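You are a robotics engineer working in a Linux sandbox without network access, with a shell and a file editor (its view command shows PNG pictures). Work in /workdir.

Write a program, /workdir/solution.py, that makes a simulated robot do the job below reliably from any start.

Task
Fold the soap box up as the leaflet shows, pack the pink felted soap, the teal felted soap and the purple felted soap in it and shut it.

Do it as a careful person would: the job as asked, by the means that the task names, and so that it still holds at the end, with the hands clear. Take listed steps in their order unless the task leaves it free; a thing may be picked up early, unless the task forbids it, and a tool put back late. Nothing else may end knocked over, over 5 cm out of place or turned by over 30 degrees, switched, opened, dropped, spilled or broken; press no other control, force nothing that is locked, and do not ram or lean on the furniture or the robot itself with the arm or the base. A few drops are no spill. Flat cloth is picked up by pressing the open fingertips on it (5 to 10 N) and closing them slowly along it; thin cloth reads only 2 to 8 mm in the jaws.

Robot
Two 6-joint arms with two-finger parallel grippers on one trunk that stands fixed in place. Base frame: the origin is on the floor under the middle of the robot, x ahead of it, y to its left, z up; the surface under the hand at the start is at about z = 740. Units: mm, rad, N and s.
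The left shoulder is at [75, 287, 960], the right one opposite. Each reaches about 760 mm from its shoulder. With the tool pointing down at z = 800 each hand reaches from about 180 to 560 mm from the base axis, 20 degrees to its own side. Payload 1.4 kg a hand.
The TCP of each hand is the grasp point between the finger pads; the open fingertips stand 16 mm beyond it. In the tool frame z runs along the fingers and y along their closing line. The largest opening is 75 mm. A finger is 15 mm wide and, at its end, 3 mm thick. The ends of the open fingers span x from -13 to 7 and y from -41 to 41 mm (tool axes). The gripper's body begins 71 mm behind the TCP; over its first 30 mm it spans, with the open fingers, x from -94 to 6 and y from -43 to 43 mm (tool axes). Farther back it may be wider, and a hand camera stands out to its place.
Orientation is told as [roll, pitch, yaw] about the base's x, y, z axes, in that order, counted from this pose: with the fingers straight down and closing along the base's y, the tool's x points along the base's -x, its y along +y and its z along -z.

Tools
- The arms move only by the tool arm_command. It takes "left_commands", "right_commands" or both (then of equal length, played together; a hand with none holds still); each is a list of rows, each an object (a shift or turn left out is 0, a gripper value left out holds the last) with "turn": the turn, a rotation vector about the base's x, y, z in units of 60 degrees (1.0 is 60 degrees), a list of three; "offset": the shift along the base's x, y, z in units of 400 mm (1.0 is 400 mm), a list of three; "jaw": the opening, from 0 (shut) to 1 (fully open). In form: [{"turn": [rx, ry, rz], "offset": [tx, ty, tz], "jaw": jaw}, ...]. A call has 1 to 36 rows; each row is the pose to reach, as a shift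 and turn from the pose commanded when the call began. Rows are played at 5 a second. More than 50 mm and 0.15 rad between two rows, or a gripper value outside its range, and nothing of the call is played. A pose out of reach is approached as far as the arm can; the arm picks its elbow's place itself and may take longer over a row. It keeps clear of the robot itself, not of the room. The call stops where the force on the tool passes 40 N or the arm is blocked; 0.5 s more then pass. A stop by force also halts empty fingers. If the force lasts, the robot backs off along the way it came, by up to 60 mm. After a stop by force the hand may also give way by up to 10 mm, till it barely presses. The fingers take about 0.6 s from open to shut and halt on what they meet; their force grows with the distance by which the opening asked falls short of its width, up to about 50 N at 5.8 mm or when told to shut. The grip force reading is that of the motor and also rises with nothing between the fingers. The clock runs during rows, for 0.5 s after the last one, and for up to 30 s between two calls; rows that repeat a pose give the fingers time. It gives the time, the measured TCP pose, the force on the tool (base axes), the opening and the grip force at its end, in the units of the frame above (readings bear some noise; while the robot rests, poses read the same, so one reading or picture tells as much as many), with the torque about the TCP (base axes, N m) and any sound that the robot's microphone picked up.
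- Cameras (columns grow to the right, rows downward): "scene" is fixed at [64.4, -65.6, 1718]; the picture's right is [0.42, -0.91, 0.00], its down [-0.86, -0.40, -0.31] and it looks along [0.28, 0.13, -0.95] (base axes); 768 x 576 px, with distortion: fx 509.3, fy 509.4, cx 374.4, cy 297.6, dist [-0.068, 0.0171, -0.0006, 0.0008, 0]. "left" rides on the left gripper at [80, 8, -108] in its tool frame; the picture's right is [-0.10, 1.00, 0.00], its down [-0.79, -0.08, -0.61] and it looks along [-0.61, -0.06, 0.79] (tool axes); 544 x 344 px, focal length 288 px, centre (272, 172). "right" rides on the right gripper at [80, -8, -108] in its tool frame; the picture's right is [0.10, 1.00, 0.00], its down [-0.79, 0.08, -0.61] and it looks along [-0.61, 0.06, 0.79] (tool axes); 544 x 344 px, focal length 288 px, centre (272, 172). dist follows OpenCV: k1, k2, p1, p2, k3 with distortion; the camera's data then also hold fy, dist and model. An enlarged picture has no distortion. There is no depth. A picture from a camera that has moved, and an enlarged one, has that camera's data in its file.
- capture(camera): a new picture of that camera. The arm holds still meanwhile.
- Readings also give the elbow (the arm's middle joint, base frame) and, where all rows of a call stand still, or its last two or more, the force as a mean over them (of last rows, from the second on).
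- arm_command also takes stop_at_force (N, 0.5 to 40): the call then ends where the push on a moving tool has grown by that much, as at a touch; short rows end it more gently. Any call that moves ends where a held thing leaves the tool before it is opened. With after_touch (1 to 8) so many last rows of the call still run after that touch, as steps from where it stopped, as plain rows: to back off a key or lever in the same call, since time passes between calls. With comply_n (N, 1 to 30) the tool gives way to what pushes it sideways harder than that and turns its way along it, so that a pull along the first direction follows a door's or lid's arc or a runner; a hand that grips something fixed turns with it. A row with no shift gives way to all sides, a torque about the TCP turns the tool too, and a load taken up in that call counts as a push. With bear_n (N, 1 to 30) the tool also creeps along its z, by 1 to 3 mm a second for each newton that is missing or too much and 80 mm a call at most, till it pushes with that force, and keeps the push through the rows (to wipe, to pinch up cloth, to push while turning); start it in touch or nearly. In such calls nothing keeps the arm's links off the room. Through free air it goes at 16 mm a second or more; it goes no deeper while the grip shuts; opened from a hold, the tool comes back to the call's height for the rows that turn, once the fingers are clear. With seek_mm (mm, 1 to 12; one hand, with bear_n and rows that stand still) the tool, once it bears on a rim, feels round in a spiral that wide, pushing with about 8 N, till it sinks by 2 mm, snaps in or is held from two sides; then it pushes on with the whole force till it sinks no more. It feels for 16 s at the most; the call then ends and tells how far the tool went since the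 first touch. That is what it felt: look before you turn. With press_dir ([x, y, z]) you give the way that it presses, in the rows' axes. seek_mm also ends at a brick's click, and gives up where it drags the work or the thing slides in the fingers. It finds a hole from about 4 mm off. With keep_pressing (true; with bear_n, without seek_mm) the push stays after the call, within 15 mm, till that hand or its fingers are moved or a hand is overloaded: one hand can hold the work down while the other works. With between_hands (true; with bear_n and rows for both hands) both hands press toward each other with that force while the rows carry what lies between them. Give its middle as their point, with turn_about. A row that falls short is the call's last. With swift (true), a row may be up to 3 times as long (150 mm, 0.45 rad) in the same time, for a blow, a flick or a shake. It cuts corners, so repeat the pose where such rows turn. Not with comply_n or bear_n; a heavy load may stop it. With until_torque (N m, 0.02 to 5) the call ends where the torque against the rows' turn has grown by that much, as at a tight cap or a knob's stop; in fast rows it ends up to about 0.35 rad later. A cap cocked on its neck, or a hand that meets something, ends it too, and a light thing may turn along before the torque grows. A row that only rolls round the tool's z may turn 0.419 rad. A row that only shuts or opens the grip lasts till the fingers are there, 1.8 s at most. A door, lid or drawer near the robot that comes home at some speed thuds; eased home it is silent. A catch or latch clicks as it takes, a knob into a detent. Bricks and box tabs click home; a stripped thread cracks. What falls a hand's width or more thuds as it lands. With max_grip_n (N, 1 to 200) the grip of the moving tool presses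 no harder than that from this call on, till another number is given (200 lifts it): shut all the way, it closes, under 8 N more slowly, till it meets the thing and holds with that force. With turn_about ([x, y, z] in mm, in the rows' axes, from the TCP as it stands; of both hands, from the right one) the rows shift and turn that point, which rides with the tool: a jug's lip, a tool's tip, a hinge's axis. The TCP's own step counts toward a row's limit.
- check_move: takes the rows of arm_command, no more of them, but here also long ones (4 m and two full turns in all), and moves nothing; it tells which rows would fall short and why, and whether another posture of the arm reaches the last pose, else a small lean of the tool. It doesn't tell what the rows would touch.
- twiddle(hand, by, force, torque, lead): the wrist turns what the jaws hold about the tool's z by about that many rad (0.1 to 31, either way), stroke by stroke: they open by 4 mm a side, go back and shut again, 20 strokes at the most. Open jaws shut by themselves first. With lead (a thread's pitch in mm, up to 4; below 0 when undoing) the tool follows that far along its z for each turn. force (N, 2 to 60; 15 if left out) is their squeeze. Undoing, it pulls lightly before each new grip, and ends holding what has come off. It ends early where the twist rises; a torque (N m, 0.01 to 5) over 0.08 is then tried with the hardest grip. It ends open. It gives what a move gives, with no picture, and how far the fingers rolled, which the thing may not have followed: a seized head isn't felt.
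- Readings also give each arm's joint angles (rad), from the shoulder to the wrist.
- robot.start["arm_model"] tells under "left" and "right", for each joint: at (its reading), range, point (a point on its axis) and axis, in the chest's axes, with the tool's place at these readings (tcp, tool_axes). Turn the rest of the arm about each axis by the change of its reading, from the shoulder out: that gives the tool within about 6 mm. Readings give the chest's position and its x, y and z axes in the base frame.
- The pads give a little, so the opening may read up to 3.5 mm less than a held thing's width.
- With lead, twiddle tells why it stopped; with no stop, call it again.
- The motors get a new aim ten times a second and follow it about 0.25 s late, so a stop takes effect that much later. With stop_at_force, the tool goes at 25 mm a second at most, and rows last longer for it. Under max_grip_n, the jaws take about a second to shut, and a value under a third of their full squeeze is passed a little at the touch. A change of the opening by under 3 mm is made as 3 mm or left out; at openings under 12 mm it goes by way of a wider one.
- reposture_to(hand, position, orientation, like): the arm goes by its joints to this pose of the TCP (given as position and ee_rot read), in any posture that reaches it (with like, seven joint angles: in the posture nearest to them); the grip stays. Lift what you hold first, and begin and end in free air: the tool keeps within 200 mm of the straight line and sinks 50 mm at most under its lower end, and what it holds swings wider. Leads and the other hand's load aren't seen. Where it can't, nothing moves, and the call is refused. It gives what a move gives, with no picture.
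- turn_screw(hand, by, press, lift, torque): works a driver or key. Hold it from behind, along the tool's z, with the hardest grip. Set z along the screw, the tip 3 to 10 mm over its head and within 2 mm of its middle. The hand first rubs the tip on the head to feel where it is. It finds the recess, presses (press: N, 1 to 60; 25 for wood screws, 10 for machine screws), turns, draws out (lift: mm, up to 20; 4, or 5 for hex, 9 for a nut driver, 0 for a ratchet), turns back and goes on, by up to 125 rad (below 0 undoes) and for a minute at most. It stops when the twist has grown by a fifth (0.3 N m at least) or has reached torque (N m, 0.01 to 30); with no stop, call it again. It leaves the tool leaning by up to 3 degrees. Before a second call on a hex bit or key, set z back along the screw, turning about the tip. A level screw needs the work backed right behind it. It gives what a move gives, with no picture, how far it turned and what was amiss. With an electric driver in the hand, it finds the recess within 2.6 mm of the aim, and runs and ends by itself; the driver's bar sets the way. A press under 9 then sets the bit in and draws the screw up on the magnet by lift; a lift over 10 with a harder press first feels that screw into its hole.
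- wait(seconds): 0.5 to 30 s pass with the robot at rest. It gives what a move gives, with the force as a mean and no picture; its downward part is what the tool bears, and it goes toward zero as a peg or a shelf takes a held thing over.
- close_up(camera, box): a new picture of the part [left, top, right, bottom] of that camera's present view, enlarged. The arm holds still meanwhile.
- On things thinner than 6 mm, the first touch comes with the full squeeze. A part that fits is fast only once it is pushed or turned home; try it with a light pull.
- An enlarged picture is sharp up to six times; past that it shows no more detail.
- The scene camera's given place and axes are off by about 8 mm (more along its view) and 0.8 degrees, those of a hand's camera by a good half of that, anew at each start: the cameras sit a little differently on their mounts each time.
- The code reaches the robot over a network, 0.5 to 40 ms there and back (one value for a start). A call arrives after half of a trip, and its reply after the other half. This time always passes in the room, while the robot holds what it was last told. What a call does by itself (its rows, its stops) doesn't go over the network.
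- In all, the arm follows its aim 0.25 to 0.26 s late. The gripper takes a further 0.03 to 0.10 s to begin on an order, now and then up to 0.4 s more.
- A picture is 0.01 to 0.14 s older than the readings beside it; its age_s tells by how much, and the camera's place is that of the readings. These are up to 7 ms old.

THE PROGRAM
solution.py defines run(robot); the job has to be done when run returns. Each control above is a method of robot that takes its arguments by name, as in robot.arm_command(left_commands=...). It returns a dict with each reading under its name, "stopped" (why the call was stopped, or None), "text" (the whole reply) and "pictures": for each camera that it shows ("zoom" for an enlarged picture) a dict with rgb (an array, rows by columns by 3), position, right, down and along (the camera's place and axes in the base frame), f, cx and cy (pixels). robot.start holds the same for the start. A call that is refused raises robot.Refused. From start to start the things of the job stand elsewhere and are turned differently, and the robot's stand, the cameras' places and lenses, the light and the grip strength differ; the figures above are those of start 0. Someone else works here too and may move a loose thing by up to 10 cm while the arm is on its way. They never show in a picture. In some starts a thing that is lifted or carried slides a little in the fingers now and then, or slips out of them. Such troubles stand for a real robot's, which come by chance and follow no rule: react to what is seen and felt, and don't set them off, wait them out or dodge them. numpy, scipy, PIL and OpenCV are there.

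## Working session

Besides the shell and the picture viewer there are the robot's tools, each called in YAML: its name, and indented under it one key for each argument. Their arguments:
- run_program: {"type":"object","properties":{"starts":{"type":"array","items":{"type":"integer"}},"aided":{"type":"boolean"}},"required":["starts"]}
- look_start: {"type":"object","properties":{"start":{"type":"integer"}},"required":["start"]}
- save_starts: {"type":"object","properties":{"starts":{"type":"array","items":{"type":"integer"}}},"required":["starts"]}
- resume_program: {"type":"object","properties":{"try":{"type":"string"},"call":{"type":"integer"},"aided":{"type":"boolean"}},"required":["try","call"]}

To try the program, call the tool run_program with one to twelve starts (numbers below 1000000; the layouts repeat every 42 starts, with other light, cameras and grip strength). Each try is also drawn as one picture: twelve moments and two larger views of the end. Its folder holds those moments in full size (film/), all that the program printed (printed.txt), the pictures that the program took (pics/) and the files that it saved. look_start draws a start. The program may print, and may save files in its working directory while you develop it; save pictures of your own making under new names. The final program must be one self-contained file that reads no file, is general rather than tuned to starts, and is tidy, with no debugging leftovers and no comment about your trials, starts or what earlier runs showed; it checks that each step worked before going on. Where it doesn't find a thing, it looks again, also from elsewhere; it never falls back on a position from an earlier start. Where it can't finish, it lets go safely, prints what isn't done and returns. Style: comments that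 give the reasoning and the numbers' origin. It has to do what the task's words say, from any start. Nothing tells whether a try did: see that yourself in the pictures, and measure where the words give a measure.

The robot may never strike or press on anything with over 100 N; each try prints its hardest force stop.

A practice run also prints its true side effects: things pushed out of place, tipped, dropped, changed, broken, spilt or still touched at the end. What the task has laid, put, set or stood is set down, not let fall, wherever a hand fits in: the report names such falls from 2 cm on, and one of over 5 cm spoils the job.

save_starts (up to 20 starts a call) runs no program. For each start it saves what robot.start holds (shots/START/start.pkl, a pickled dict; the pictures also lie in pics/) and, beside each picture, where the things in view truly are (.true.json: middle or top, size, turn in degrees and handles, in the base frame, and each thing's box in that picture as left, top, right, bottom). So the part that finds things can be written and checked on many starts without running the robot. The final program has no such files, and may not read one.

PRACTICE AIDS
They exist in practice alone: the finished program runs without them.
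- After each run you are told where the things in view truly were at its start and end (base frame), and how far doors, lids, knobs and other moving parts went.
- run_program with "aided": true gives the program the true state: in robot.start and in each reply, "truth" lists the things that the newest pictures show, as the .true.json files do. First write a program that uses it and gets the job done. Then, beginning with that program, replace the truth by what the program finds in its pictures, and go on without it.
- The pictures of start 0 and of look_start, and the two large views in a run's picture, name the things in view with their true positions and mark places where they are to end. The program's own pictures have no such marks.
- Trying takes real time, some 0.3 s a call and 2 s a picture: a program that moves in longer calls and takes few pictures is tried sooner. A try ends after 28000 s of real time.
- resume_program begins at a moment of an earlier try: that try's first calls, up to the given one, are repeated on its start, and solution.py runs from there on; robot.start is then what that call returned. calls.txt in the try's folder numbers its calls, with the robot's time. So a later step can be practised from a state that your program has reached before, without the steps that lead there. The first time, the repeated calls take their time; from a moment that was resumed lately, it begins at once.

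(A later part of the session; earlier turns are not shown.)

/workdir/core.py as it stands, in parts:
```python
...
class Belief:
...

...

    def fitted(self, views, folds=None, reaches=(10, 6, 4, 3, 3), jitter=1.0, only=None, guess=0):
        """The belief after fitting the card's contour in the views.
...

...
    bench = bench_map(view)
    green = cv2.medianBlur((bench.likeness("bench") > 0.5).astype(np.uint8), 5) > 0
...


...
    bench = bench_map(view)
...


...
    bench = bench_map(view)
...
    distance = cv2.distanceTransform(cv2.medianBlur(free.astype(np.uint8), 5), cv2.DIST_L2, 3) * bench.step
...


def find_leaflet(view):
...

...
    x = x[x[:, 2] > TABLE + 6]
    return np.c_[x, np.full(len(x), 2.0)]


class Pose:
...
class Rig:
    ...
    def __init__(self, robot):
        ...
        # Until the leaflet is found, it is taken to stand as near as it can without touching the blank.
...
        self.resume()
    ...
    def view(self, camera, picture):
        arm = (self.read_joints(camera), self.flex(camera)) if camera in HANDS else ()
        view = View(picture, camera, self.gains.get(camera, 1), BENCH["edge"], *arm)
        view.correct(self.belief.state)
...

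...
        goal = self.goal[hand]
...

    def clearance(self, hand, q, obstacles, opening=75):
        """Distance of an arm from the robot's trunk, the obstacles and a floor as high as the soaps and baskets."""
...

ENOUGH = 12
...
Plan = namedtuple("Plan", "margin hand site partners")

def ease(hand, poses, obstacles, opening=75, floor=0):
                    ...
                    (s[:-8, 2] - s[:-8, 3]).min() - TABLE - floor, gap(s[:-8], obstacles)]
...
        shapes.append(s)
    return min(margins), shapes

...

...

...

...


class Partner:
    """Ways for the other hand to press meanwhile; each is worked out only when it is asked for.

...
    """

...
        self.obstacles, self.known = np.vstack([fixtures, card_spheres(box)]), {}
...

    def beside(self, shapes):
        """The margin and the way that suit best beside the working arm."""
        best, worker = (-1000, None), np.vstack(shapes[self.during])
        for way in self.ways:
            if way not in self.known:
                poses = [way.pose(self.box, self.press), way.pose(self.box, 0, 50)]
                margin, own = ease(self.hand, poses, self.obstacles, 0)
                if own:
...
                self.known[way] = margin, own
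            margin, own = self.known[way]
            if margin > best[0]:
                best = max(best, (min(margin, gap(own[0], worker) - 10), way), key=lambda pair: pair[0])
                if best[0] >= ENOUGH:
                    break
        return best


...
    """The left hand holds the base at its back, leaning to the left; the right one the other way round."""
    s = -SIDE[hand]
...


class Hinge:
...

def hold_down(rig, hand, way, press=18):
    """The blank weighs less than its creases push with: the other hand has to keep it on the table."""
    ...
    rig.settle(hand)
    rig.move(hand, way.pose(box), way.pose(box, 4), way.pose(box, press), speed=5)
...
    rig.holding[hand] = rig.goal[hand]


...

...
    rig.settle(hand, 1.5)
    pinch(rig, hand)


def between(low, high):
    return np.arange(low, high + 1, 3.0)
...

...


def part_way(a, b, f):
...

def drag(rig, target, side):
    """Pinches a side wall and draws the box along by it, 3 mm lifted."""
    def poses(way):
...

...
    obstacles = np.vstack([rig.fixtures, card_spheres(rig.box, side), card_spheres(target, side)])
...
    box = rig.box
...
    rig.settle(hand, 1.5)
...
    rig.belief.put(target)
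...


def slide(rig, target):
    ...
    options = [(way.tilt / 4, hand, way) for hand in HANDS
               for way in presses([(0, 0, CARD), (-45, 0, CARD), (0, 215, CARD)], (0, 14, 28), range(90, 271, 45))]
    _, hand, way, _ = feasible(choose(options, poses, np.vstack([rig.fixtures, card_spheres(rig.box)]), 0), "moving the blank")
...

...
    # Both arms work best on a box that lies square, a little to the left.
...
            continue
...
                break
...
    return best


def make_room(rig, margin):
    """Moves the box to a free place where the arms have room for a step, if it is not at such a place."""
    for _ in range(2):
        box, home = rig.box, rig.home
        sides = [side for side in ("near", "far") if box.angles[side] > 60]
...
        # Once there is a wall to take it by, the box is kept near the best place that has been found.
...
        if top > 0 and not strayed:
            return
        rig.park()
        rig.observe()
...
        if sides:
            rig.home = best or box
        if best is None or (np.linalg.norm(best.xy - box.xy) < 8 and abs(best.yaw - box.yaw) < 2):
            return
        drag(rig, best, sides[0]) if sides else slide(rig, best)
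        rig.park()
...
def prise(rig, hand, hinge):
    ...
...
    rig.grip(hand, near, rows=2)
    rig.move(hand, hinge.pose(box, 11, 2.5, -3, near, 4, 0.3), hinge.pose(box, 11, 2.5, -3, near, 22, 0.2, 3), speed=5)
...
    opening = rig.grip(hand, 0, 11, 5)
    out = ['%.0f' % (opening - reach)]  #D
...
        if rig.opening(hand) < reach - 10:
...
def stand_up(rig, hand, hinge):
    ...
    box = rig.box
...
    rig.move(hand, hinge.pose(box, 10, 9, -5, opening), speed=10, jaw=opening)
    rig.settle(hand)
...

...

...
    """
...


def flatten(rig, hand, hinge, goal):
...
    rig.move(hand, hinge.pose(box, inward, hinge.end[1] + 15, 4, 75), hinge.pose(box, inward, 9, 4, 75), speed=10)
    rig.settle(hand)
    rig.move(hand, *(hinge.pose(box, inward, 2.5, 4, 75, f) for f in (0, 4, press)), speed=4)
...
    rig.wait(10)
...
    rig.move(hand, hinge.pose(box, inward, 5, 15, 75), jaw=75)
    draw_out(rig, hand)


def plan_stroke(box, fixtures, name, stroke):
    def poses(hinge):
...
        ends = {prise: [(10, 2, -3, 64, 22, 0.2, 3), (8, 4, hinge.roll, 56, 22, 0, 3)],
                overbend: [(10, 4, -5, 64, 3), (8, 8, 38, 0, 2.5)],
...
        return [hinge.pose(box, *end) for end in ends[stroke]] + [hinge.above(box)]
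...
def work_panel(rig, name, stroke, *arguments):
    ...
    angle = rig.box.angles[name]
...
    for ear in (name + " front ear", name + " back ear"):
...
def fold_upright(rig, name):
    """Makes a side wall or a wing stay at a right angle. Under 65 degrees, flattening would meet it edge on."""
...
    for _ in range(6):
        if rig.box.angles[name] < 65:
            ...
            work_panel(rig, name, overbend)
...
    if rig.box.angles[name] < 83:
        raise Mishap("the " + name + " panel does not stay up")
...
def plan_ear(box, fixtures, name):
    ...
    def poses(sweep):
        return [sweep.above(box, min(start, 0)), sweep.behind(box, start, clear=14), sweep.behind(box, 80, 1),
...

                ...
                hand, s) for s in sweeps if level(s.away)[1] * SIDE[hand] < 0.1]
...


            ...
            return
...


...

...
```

```bash
cd /workdir; cp -r src src_bak13; python3 - <<'E'
from ed import *
# ---- bench edge in planning
sub('e','''ENOUGH = 12
''','''ENOUGH = 12
# The x at which the bench begins, once it has been seen.
BENCH = {"edge": 0}
''')
sub('e','''        shapes.append(s)
''','''        if pose.force[2] < -8:
            margins.append(pose.x[0] - BENCH["edge"] - 8)
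        shapes.append(s)
''')
fn('e','Partner','''
class Clamp:
    """The fingers pinch a standing side wall at half its height, and hold it 2 degrees short of upright."""

    def __init__(self, hinge):
        self.hinge = hinge

    def pose(self, box, press=0, up=0):
        return self.hinge.tip(box, (-1, 26 + up), -2, 0, 0, (0, -press))


class Partner:
    """Ways for the other hand to press meanwhile; each is worked out only when it is asked for.

    Its fingers may touch only the panels in `touching`.
    """

    def __init__(self, hand, box, fixtures, ways, press, touching=(), during=slice(None)):
        self.hand, self.box, self.ways, self.press, self.during = hand, box, ways, press, during
        self.obstacles, self.known = np.vstack([fixtures, card_spheres(box)]), {}
        self.untouched = card_spheres(box, names=[name for name in NAMES if name not in touching])

    def beside(self, shapes):
        """The margin and the way that suit best beside the working arm."""
        best, worker = (-1000, None), np.vstack(shapes[self.during])
        for way in self.ways:
            if way not in self.known:
                poses = [way.pose(self.box, self.press), way.pose(self.box, 0, 50)]
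                margin, own = ease(self.hand, poses, self.obstacles, 0)
                self.known[way] = own and min(margin, gap(own[0][-8:], self.untouched) + ENOUGH) or margin, own
            margin, own = self.known[way]
            if margin > best[0]:
                best = max(best, (min(margin, gap(own[0], worker) - 10), way), key=lambda pair: pair[0])
                if best[0] >= ENOUGH:
                    break
        return best
''')
sub('e','''                self.known[way] = own and min(margin, gap(own[0][-8:], self.untouched) + ENOUGH) or margin, own''','''                if own:
                    margin = min(margin, gap(own[0][-8:], self.untouched) + ENOUGH)
                self.known[way] = margin, own''')
fn('e','base_holder','''
def base_holder(hand, box, fixtures, floor=CARD):
    """The left hand holds the base at its back, leaning to the left; the right one the other way round."""
    s = -SIDE[hand]
    spots = [(u, 30 * s, floor) for u in (0, -35, 35)]
    return Partner(hand, box, fixtures, presses(spots, (30, 42, 18), (90 * s, 60 * s, 120 * s)), 18)
''')
fn('d','card_spheres','''
def card_spheres(box, without=None, names=NAMES):
    """The raised parts of these panels as small spheres, without one panel and what hangs on it."""
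    x = card_points(box, [name for name in names if without not in lineage(name)])
    x = x[x[:, 2] > TABLE + 6]
    return np.c_[x, np.full(len(x), 2.0)]
''')
sub('d','''        self.fixtures, self.edge, self.home = leaflet_spheres(Spot(0, (550, 200), 0)), 0, None''','''        self.fixtures, self.bare, self.home = leaflet_spheres(Spot(0, (550, 200), 0)), False, None''')
sub('d','''self.gains.get(camera, 1), self.edge, *arm)''','''self.gains.get(camera, 1), BENCH["edge"], *arm)''')
sub('d','''    def clearance(self''','''    def feel(self, hand):
        """The hand bears on a known height. That corrects the arm's model, and with it the force."""
        goal = self.goal[hand]
        felt = self.pose(hand, goal.at).x
        error = goal.x[2] - felt[2]
        log('   feel', hand[0], error)  #D
        if abs(error) < 14:
            self.belief.learn_height(hand, error_effects(hand, self.joints(hand), felt, KNOWN_ERRORS[hand])[2], error)
            self.believe(self.belief)
            if abs(error) > 2:
                self.follow(hand, [goal] * 2)

    def clearance(self''')
sub('b','''    def fitted(self, views''','''    def learn_height(self, hand, effects, error):
        """A fingertip is higher by `error` than the arm's model has it; a touch tells that to a millimetre."""
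        first = ERRORS[hand].start
        H = np.zeros(UNKNOWNS)
        H[first:first + 12] = effects
        # What the model leaves out is put down to the shoulder's height.
        self.cov[first + 8, first + 8] += 2.0 ** 2
        gain = self.cov @ H / (H @ self.cov @ H + 1)
        self.state = self.state + gain * error
        self.cov -= np.outer(gain, H @ self.cov)

    def fitted(self, views''')
# ---- bench
fn('c','free_bench','''
def bare_bench(view):
    """The cells of the bench's map that a view shows green; a hand's view counts within 450 mm."""
    bench = bench_map(view)
    green = cv2.medianBlur((bench.likeness("bench") > 0.5).astype(np.uint8), 5) > 0
    x, y = np.indices(green.shape) * bench.step + (bench.corner - view.p[:2])[:, None, None]
    return green & ((view.q is None) | (np.hypot(x, y) < 450))


def bench_edge(view, bare):
    """The x of the bench's near edge, which runs along y. Where it is hidden, green begins later."""
    bench = bench_map(view)
    return bench.corner[0] + bench.step * np.percentile([column.argmax() for column in bare.T if column.sum() > 12], 12)


def free_bench(view, box, bare):
    """A function that tells how far points are from other things on the bench, of which more is known to be `bare`."""
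    bench = bench_map(view)
    free = bare | bare_bench(view) | (cv2.dilate(bench.drawn(bench.outlines(box), bench.corner, bare.shape), np.ones((7, 7))) > 0)
    edge = int((view.edge - bench.corner[0]) / bench.step)
    free[:edge + 12] |= ~bench.seen[:edge + 12]
    free[:edge + 5] = True
    distance = cv2.distanceTransform(cv2.medianBlur(free.astype(np.uint8), 5), cv2.DIST_L2, 3) * bench.step
    return lambda x: map_coordinates(distance, ((x[:, :2] - bench.corner) / bench.step).T, order=1, mode="nearest")
''')
fn('h','find_fixtures','''
def find_fixtures(rig, view, margin=0):
    rig.bare |= bare_bench(view)
    leaflet, BENCH["edge"] = find_leaflet(view), bench_edge(view, bare_bench(view))
    log(' edge', BENCH["edge"], *leaflet)  #D
    if leaflet.quality > 0.6:
        rig.fixtures = leaflet_spheres(leaflet) + [0, 0, 0, margin]
''')
sub('h','''            raise Mishap("the blank is not where it was")
''','''            raise Mishap("the blank is not where it was")
        # The robot's head may hide a part of the bench from the scene camera.
        view.correct(belief.state)
        rig.bare |= bare_bench(view)
''')
sub('f','''def hold_down(rig, hand, way, press=18):''','''def hold_down(rig, hand, way, press=18):''')
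sub('f','''way.pose(box, press), speed=5)
    rig.holding''','''way.pose(box, press), speed=5)
    rig.feel(hand)
    rig.holding''')
sub('f','''def between(low, high):''','''def clamp(rig, hand, way):
    """Comes down astride a side wall and pinches it. Packed soaps lie 26 mm from the wall."""
    rig.move(hand, way.pose(rig.box, up=35), jaw=28 if rig.seated else 44)
    rig.move(hand, way.pose(rig.box))
    rig.settle(hand, 1.5)
    pinch(rig, hand)


def between(low, high):''')
fn('f','overhang','''
def overhang(box):
    """The base and the lid may stand out 22 mm over the bench's edge: by how much they go beyond that."""
    return BENCH["edge"] - 22 - box.world([(-HALF, -HALF, 0), (-HALF, HALF, 0), (-82, 297, 0)])[:, 0].min()
''')
fn('f','grab','')
fn('f','drag','''
def drag(rig, target, side):
    """Pinches a side wall and draws the box along by it, 3 mm lifted."""
    def poses(way):
        return [way.pose(box, up=up) for box in (rig.box, target) for up in (0, 80)]

    options = [(cost, hand, Clamp(hinge)) for cost, hand, hinge in hinges(side, HANDS, (0, -30, 30))]
    obstacles = np.vstack([rig.fixtures, card_spheres(rig.box, side), card_spheres(target, side)])
    _, hand, way, _ = feasible(choose(options, poses, obstacles, 44), "moving the box")
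    hover(rig, hand, way.pose(rig.box, up=90))
    box = rig.box
    clamp(rig, hand, way)
    rig.move(hand, *(way.pose(part_way(box, target, f), up=3) for f in np.linspace(0, 1, 5)), speed=8, rate=2)
    rig.settle(hand, 1.5)
    rig.move(hand, way.pose(target))
    rig.belief.put(target)
    rig.unsure[side,] = between(54, 99)
    draw_out(rig, hand, 28 if rig.seated else 44, 0, 80)
''')
sub('f','''presses([(0, 0, 1.5), (-45, 0, 1.5), (0, 215, 1.5)]''','''presses([(0, 0, CARD), (-45, 0, CARD), (0, 215, CARD)]''')
fn('f','make_room','''
def best_place(rig, margin, top, yaws):
    """A free place that the box can be slid to and whose margin is better than `top`, or None."""
    box, room = rig.box, free_bench(rig.look("scene"), rig.box, rig.bare)
    least, best, tried = min(room(card_points(box)).min() - 4, 20), None, []
    # Both arms work best on a box that lies square, a little to the left.
    scale = vec(1, 1.6, 0.3)
    for p in sorted(itertools.product(range(310, 530, 15), range(20, 290, 15), yaws),
                    key=lambda p: np.linalg.norm((vec(*p) - [385, 125, -4]) / scale)):
        place = Box(p[:2], p[2], box.angles)
        # The neighbours of a bad place are no better.
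        if overhang(place) > 0 or any(np.linalg.norm((other - p) / scale) < min(-m, 26) for other, m in tried):
            continue
        if all(room(card_points(part_way(box, place, f))).min() >= (20 if f == 1 else least) for f in (1, 0.75, 0.5, 0.25)):
            tried.append((vec(*p), margin(place, rig.fixtures)))
            if tried[-1][1] > top + 3:
                best, top = place, tried[-1][1]
            if top > 6 or len(tried) > 70:
                break
    log('room', len(tried), top, least, best and (best.xy, best.yaw))  #D
    return best


def make_room(rig, margin):
    """Moves the box to a free place where the arms have room for a step, if it is not at such a place."""
    for _ in range(2):
        box, home = rig.box, rig.home
        sides = [side for side in ("near", "far") if box.angles[side] > 60]
        top = min(margin(box, rig.fixtures), 15 - overhang(box) if sides else 1)
        # Once there is a wall to take it by, the box is kept near the best place that has been found.
        strayed = sides and (home is None or np.linalg.norm(box.xy - home.xy) > 35 or abs(box.yaw - home.yaw) > 9)
        if top > 0 and not strayed:
            return
        rig.park()
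        rig.observe()
        box, best = rig.box, best_place(rig, margin, min(top, 0), range(-24, 25, 4) if sides else [box.yaw])
        if sides:
            rig.home = best or box
        if best is None or (np.linalg.norm(best.xy - box.xy) < 8 and abs(best.yaw - box.yaw) < 2):
            return
        drag(rig, best, sides[0]) if sides else slide(rig, best)
        rig.park()
        rig.observe(mm=25)
''')
# ---- prise
sub('f','''    rig.grip(hand, near, rows=2)
''','''    rig.feel(hand)
    rig.grip(hand, near, rows=2)
''')
sub('f','''near, 22, 0.2, 3), speed=5)
''','''near, 22, 0.2, 3), speed=5)
    rig.feel(hand)
''')
sub('f','''    for roll in (8, 14, 22, hinge.roll):''','''    for roll in np.minimum((8, 14, 21, 28, 35), hinge.roll):''')
sub('f''','''        rig.wait(3)
        out.append''','''        rig.feel(hand)
        rig.wait(2.5)
        out.append''')
sub('f','''    opening = hinge.edge(box)[0] + 18
    rig.move(hand, hinge.pose(box, 10, 9, -5, opening), speed=10, jaw=opening)''','''    opening = min(hinge.edge(box)[0] + 25, 75)
    rig.move(hand, hinge.pose(box, 10, 9, -5, opening), speed=10, jaw=opening)''')
# ---- flatten
fn('f','stance','')
fn('f','flatten','''
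def flattening(hinge, box, goal):
    """Where the inner tip stands, and the hand's roll for each opening as the outer tip takes a panel to `goal`.

    The outer tip creeps toward the crease on its way. Its friction then pushes down; the other way round,
    it would push the inner tip off its place.
    """
    width = hinge.end[1]
    inward = min(width + 4, 65 - hinge.edge(box)[0])
    tips = np.array([vec(0, CARD / 2) + width * np.interp(a, [72, 160], [0.8, 0.62]) * heading(a) + 1.5 * heading(a - 90)
                     for a in np.linspace(goal, 72, 30)]) - [inward, 4]
    widths, rolls = np.linalg.norm(tips, axis=1), np.degrees(np.arctan2(tips[:, 1], -tips[:, 0]))
    # The jaws take steps of 3 mm.
    jaws = np.linspace(75, widths[0], int((75 - widths[0]) / 3.05) + 1)
    return inward, jaws, np.interp(jaws, widths, rolls)


def flatten(rig, hand, hinge, goal):
    """One fingertip stands well inside the crease; the other, rolled up above it, draws the panel in and down."""
    box, press = rig.box, 22
    inward, jaws, rolls = flattening(hinge, box, goal)
    shares = np.linspace(0, 1, len(jaws)) ** 2
    poses = [hinge.pose(box, inward, 4, roll, w, press, share / 2, 1 + share) for w, roll, share in zip(jaws, rolls, shares)]
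    rig.move(hand, hinge.pose(box, inward, hinge.end[1] + 15, 4, 75), hinge.pose(box, inward, 9, 4, 75), speed=10)
    rig.settle(hand)
    rig.move(hand, *(hinge.pose(box, inward, 2.5, 4, 75, f) for f in (0, 4, press)), speed=4)
    rig.feel(hand)
    for pose in (rig.goal[hand].toward(poses[0], 0.5), poses[0]):
        rig.move(hand, pose, rate=3)
        rig.feel(hand)
    # The jaws are a row ahead of the arm.
    rig.follow(hand, poses[1:] + poses[-1:] * 3, np.r_[jaws, [jaws[-1]] * 2])
    rig.wait(10)
    truth(rig, f'flat {goal} {hinge.felt(rig, hand)} {hinge.felt(rig, hand, 1)}', hand)  #D
    rig.follow(hand, [pose.pushing(-EZ * 14) for pose in poses[::-1]], jaws[::-1])
    rig.move(hand, hinge.pose(box, inward, 5, 15, 75), jaw=75)
    draw_out(rig, hand)
''')
sub('f','''        inward, roll = stance(hinge)
''','''        inward = hinge.end[1] + 4
''')
sub('f','''flatten: [(inward, 2, 4, 75, 24), (inward, 4, roll, 75, 24, 0, 1), (inward, 4, roll, 24, 24, 0, 4)]}''','''flatten: [(inward, 2, 4, 75, 22), (inward, 4, 28, 75, 22, 0, 1), (inward, 4, 37, 42, 22, 0.2, 2)]}''')
sub('f','''    rig.unsure[name,] = between(angle - 3, angle + 33) if stroke is prise else between(min(angle - 3, 48), 105)''','''    rig.unsure[name,] = between(0, max(angle, 25) + 33 if stroke is prise else 105)''')
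sub('f','''    goal = 160
''','''    # A wing has to lean in a little to find its way into the box; a wall must not.
    goals = [170, 165, 160] if "wing" in name else [165, 158, 152]
''')
sub('f','''        elif rig.box.angles[name] < 86 and goal <= 170:
            work_panel(rig, name, flatten, goal)
            goal += 5
''','''        elif rig.box.angles[name] < 86 and goals:
            work_panel(rig, name, flatten, goals.pop())
''')
# ---- ears
sub('f','''
    def beside_wall(self, box, along, outside):
        return self.at(box, self.way(180) * along + self.way(-90) * outside)
''','')
sub('f','''                sweep.behind(box, 160, 2), sweep.beside_wall(box, 25, 30)]''','''                sweep.behind(box, 160, 2), sweep.above(box, 60)]''')
sub('f','''    return choose(options, poses, fixtures, 0, [base_holder(OTHER[hand], box, fixtures)], 50)''','''    side, end = PANELS[name][0], SIDE[hand]
    clamps = [Clamp(Hinge(side, along * end, flip, lean * end * (1 if side == "near" else -1)))
              for along, lean, flip in itertools.product((35, 55, 15), (28, 40, 15), (1, -1))]
    return choose(options, poses, fixtures, 0, [Partner(OTHER[hand], box, fixtures, clamps, 10, [side])], 50)''')
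fn('f','fold_ear','''
def fold_ear(rig, name):
    """Pushes an ear round. The other hand holds its wall: tilting inward, it would jam the ear on the card below."""
    # The front wall pushes its ears the last degrees; the back wall would jam on them.
    goal, enough = (152, 76) if "front" in name else (160, 84)
    for extra in (0, 8, 16):
        if rig.box.angles[name] > enough:
            return
        make_room(rig, lambda box, fixtures: plan_ear(box, fixtures, name).margin)
        _, hand, sweep, (holder,) = feasible(plan_ear(rig.box, rig.fixtures, name), "the " + name)
        hover(rig, hand, sweep.above(rig.box, min(rig.box.angles[name], 0)))
        box, other, start = rig.box, OTHER[hand], rig.box.angles[name]
        rig.unsure = {(PANELS[name][0],): between(60, 99), (name,): between(-45, 108)}
        rig.travel(other, holder.pose(box, up=50), jaw=44)
        clamp(rig, other, holder)
        rig.move(other, holder.pose(box, 10), speed=5)
        rig.holding[other] = rig.goal[other]
        rig.move(hand, sweep.above(box, start), jaw=0)
        rig.move(hand, sweep.behind(box, start, clear=16), speed=15)
        rig.settle(hand, 2)
        rig.move(hand, *(sweep.behind(box, a, max(a, 0) / 130) for a in np.linspace(start, goal + extra, 14)), speed=8)
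        rig.wait(6)
        truth(rig, f'swept {box.local(rig.pose(hand).x) - box.local(rig.goal[hand].x)}', hand)  #D
        rig.move(hand, *(sweep.behind(box, a) for a in (140, 110, 80, 60)), sweep.above(box, 60))
        rig.move(other, rig.pose(other))
        draw_out(rig, other, 30, 30, 30)
        hover(rig, hand, sweep.above(rig.box, 0))
    if rig.box.angles[name] < enough - 6:
        raise Mishap("the " + name + " does not stay in")
''')
sub('f','''    ridge = Partner("left", box.changed(dict.fromkeys(FRONT, 90)), fixtures, [(66, -82, 53), (-66, -82, 53)],
                    (33, 42, 22), (60, 90, 120, 30, 150), 28, slice(-1, None))''','''    ridge = Partner("left", box.changed(dict.fromkeys(FRONT, 90)), fixtures,
                    presses([(66, -82, 53), (-66, -82, 53)], (33, 42, 22), (60, 90, 120, 30, 150)), 28, NAMES[1:], slice(-1, None))''')
import re
f='/workdir/src/f_fold.py';s=open(f).read();open(f,'w').write(s.replace('floor=1.5','floor=CARD'))
sub('/workdir/dev.py',"d={k:v for k,v in rig.__dict__.items() if k!='robot'};","d={k:v for k,v in rig.__dict__.items() if k!='robot'};d['edge']=type(rig).view.__globals__['BENCH']['edge'];")
sub('/workdir/dev.py',"    rig.believe(B)\n","    rig.believe(B);G['BENCH']['edge']=rig.edge\n    if not hasattr(rig,'bare'): rig.bare=np.zeros((191,321),bool)\n")
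sub('/workdir/dev.py',"    if not hasattr(s,'__dict__'): return s\n","    if not hasattr(s,'__dict__'): return s\n    s=getattr(s,'hinge',s)\n")
E
python3 build.py dev; cat > t.py <<'E'
import pickle,core,dev,json,glob,cv2,numpy as np
from core import *
# edge estimate on all layouts (start pictures), and lean direction of the clamps
for side in ('near','far'):
  for end in (1,-1):
    c=Clamp(Hinge(side,35*end,1,28*end*(1 if side=='near' else -1)));print(side,end,c.pose(Box((0,0),0)).x-[0,0,TABLE],-c.pose(Box((0,0),0)).R[:,2]*100)
o=[]
for s in range(42):
    st=pickle.load(open(f'shots/{s}/start.pkl','rb'));v=View(st['pictures']['scene'],'scene',1,0);v.balance(white_balance([v]))
    b=bare_bench(v);bench=bench_map(v);first=np.array([c.argmax() for c in b.T if c.sum()>12])*4+bench.corner[0]
    o.append('%d:%d/%d/%d'%(s,*np.percentile(first,[3,12,30])))
print(*o)
E
python3 t.py
```

```text
near 1 [-87.5  35.   26. ] [-3.1 46.9 88.2]
near -1 [-87.5 -35.   26. ] [ -3.1 -46.9  88.2]
far 1 [87.5 35.  26. ] [ 3.1 46.9 88.2]
far -1 [ 87.5 -35.   26. ] [  3.1 -46.9  88.2]
0:156/160/168 1:352/352/352 2:176/176/176 3:192/192/196 4:144/144/168 5:228/228/228 6:228/232/232 7:336/336/340 8:228/232/232 9:204/204/204 10:196/196/196 11:336/336/340 12:248/248/252 13:256/256/260 14:248/248/252 15:188/188/188 16:268/268/272 17:288/288/288 18:159/180/180 19:284/284/292 20:184/188/188 21:192/196/196 22:288/291/300 23:180/180/180 24:148/148/252 25:208/208/212 26:184/184/184 27:336/336/336 28:280/284/292 29:248/248/248 30:188/188/188 31:176/176/176 32:152/152/188 33:240/240/240 34:172/176/180 35:184/184/188 36:282/284/296 37:192/192/196 38:180/180/184 39:264/264/264 40:288/292/296 41:228/228/228
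```

```bash
cd /workdir && ls && wc -l src/* && cat cfg.json && cat build.py && cat dev.py
```

```text
__pycache__
bench1.py
build.py
calx.py
card.py
cfg.json
core.py
core_old.py
dev.py
dev_old.py
e.py
e1.py
e10.py
e11.py
e12.py
e13.py
e14.py
e15.py
e16.py
e17.py
e18.py
e19.py
e2.py
e20.py
e21.py
e22.py
e23.py
e24.py
e25.py
e3.py
e4.py
e5.py
e6.py
e7.py
e8.py
e9.py
ed.py
ev.py
f1.py
f2.py
final.py
fit0.py
fit1.py
fit2.py
g1.py
g2.py
g3.py
g4.py
gauge1.py
gauge2.py
k0.py
k1.py
k2.py
k3.py
k4.py
kin.py
last.sh
lay.py
lg.sh
lib0.py
lib1.py
logs.sh
map1.py
map2.py
map3.py
mont.py
o.png
p1.py
pic.py
pics
replay.py
runs
shots
solution.py
src
src_bak13
src_old
src_v1
start0
sum.sh
t.py
t1.py
t10.py
t11.py
t12.py
t13.py
t14.py
t2.py
t3.py
t4.py
t5.py
t6.py
t7.py
t8.py
t9.py
tips.py
tmp
tr.sh
util.py
v.py
v1.py
v2.py
wb1.py
wb2.py
x1.py
   243 src/a_geom.py
   414 src/b_see.py
   134 src/c_find.py
   395 src/d_move.py
   200 src/e_plan.py
   579 src/f_fold.py
   273 src/g_pack.py
   125 src/h_run.py
  2363 total
{"resume":"094/s1","step":2,"last":1,"after":"e.py"}
import glob,sys,re
src=''.join(open(f).read() for f in sorted(glob.glob('/workdir/src/[a-z]_*.py')))
open('/workdir/core.py','w').write(src)
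clean=''.join(l for l in src.splitlines(True) if not l.rstrip().endswith('#D'))
open('/workdir/final.py','w').write(clean)
if 'dev' in sys.argv: open('/workdir/solution.py','w').write("import sys;sys.path.insert(0,'/workdir')\n"+src)
if 'final' in sys.argv: open('/workdir/solution.py','w').write(clean)
import pickle,time,sys,traceback
import numpy as np,cv2
np.set_printoptions(precision=1,suppress=True,linewidth=200)
from card import NAMES as _N
TN={'soap box '+v:k.replace('F',' front ear').replace('B',' back ear').replace('W',' wing') for k,v in _N.items()}
class D: out=None;last={};n=0;t0=time.process_time()
def log(*a):
    if D.out is None: D.out=open('log.txt','w')
    print(*[round(float(x),1) if isinstance(x,(float,np.floating)) else x for x in a],file=D.out,flush=True)
class Spy:
    """logs odd texts, counts calls, keeps truth"""
    def __init__(s,r,n=0): s._r=r;s.n=n;s.start=r.start;s.T={};s.Refused=r.Refused;s.note(r.start)
    def note(s,d):
        s.new={t['name']:t for t in d.get('truth',[])};s.T.update(s.new)
    def __getattr__(s,k):
        def f(**kw):
            d=getattr(s._r,k)(**kw);s.n+=1
            if k in('capture','close_up'): s.note(d)
            else:
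                x=[l[:200].replace('; the commanded pose is now the measured one','') for l in d['text'].split('\n') if not l.startswith(('left_','right_','chest','t:','stops so far','left joints allow','right joints allow'))]
                if x and k=='arm_command': log('  TEXT',s.n,x)
            return d
        return f
short=lambda k:''.join(w[0] for w in k.split()).upper() if ' ' in k else k
def true_angles(rig): return {TN[k]:t['now'] for k,t in rig.robot.T.items() if k in TN}
def truth(rig,tag='',cam=None):
    if cam and rig.robot.T: rig.robot.capture(camera=cam)
    b=rig.robot.T.get('soap box');a=true_angles(rig);ch={k:v for k,v in a.items() if abs(v-D.last.get(k,0))>1.5};D.last.update(ch)
    log(rig.robot.n,tag,'(%d %d %d%s)'%(*b['centre'][:2],b['yaw'],' tilt %d'%b['tilt'] if b.get('tilt') else '') if b else '',' '.join(f'{short(k)}={v:.0f}' for k,v in ch.items()))
def pack_view(v):
    d={k:x for k,x in v.__dict__.items() if k not in('tan','light','raw')};d['rgb']=cv2.imencode('.png',np.clip(v.rgb,0,255).astype(np.uint8))[1];d['covered']=cv2.imencode('.png',v.covered)[1];return d
def unpack(d,View):
    v=View.__new__(View);v.__dict__.update(d);s=v.rgb=cv2.imdecode(d['rgb'],1).astype(np.float32);v.covered=cv2.imdecode(d['covered'],0)
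    v.tan=s[...,0]-s[...,1];v.light=s[...,0]+s[...,1]+8;return v
def seen(rig,views,new,ratio):
    b=new.box;T=true_angles(rig);U=[n for c in rig.unsure for n in c]
    pickle.dump(([pack_view(v) for v in views],rig.belief.__dict__,dict(rig.unsure),T,rig.robot.T.get('soap box')),open(f'v{rig.robot.n:04d}.pkl','wb'))
    odd=' '.join('!%s=%.0f'%(short(k),b.angles[k]) for k in T if abs(T[k]-b.angles[k])>6 and k not in U)
    truth(rig,'  seen %.0f %.0f %.0f %s %s %.2f |'%(*b.xy,b.yaw,' '.join('%s=%.0f'%(short(k),b.angles[k]) for k in U),odd,ratio))
class Box_: pass
def keep(rig,name):
    d={k:v for k,v in rig.__dict__.items() if k!='robot'};d['edge']=type(rig).view.__globals__['BENCH']['edge'];d['reading']={k:v for k,v in rig.reading.items() if k!='pictures'}
    class P(pickle.Pickler):
        def persistent_id(s,o): return o.__name__ if isinstance(o,type) and o.__module__==type(rig).__module__ else None
    P(open(name+'.pkl','wb')).dump((d,rig.robot.n));log('KEEP',name,'call',rig.robot.n,'cpu %d'%(time.process_time()-D.t0))
def restore(robot,path,G):
    class U(pickle.Unpickler):
        def persistent_load(s,k): return G[k]
    d,n=U(open('/workdir/runs/'+path+'.pkl','rb')).load();rig=G['Rig'].__new__(G['Rig']);rig.__dict__.update(d);rig.robot=Spy(robot,n)
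    for h in rig.sent:
        if isinstance(rig.sent[h],tuple): rig.sent[h]=rig.asked[h]+rig.lead[h]
    B=rig.belief
    if len(B.state)==33:
        i=np.r_[0:9,15:27,33:45];s=np.zeros(45);s[i]=B.state;c=np.diag(np.r_[[1]*3,np.tile([1]*6+[9]*3+[1e-5]*3+[1]*6,2),[1]*6]*1.);c[np.ix_(i,i)]=B.cov;B.state,B.cov=s,c
        for h in rig.parks: rig.parks[h]=rig.parks[h]-B.arm_errors(h)[:6]
    rig.believe(B);G['BENCH']['edge']=rig.edge
    if not hasattr(rig,'bare'): rig.bare=np.zeros((191,321),bool)
    return rig
def offline(path,G):
    D.out=sys.stdout;return restore(type('R',(),{'start':{},'Refused':0}),path,G)
def overlay(G,box,view,name,s=2):
    im=cv2.resize(np.clip(view.rgb,0,255).astype(np.uint8),None,fx=s,fy=s,interpolation=cv2.INTER_CUBIC)
    _,_,px,_,backed=G['visible_edges'](box,view)
    for p,b in zip(px,backed): cv2.circle(im,tuple(int(round(x)) for x in (p+.5)*s-.5),1,(0,80,255) if b else (255,0,0),-1)
    cv2.imwrite(name,im[...,::-1])
def dev_run(robot,G):
    import json,os
    cfg=json.load(open('/workdir/cfg.json'));first=0;G['ATTEMPTS']=cfg.get('attempts',2)
    if 'resume' in cfg:
        a,b=cfg['resume'].split('/');rig=restore(robot,(a if '_' in a else a+'_'+os.getcwd().split('_')[-1])+'/'+b,G);first=cfg['step']
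        if 'code' in cfg: exec(open('/workdir/'+cfg['code']).read(),G|{'rig':rig})
    else: rig=G['Rig'](Spy(robot))
    for k,(name,*step) in enumerate(G['STEPS']):
        if k<first or k>cfg.get('last',99): continue
        log('STEP',k,name)
        try: G['persist'](rig,*step)
        except G['GiveUp'] as e: log('GIVEUP',e);return
        except Exception: log('CRASH',traceback.format_exc()[-900:]);return
        keep(rig,'s%d'%k)
    if 'after' in cfg: exec(open('/workdir/'+cfg['after']).read(),G|{'rig':rig})
    if 'last' not in cfg: G['back_off'](rig);rig.wait(5);truth(rig,'END','scene');log('DONE t',rig.reading['t'])

def trace(rig,hands):
    from scipy.spatial.transform import Rotation
    if not hasattr(D,'tr'): D.tr=open('trace.txt','w')
    who=[f.name for f in traceback.extract_stack() if f.name not in('trace','together','follow','move','grip')][-1]
    f=lambda x:' '.join('%5.1f'%k for k in x);b=rig.box
    for h in hands:
        g=rig.goal[h];p=rig.pose(h,g.at)
        print('%d %-10s %s goal %s off %s turn %s F %s push %s jaw %.0f/%.1f %.0fN |%.0f|'%(rig.robot.n,who[:10],h[0],f(b.local(g.x)),f((p.x-g.x)@b.R),f(np.degrees(Rotation.from_matrix(p.R@g.R.T).as_rotvec())@b.R),f(g.force@b.R),f(rig.push(h,g.at)@b.R),rig.jaw[h],rig.opening(h),rig.reading[h+'_gripper_force'],np.linalg.norm(rig.reading[h+'_contact_force'])),file=D.tr,flush=True)

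def brief(s):
    if isinstance(s,tuple): return [brief(x) for x in s]
    if not hasattr(s,'__dict__'): return s
    s=getattr(s,'hinge',s)
    return {k: (round(float(v)) if np.isscalar(v) else v) for k, v in vars(s).items() if (np.isscalar(v) and not isinstance(v, str)) or k=='rolls'}
```

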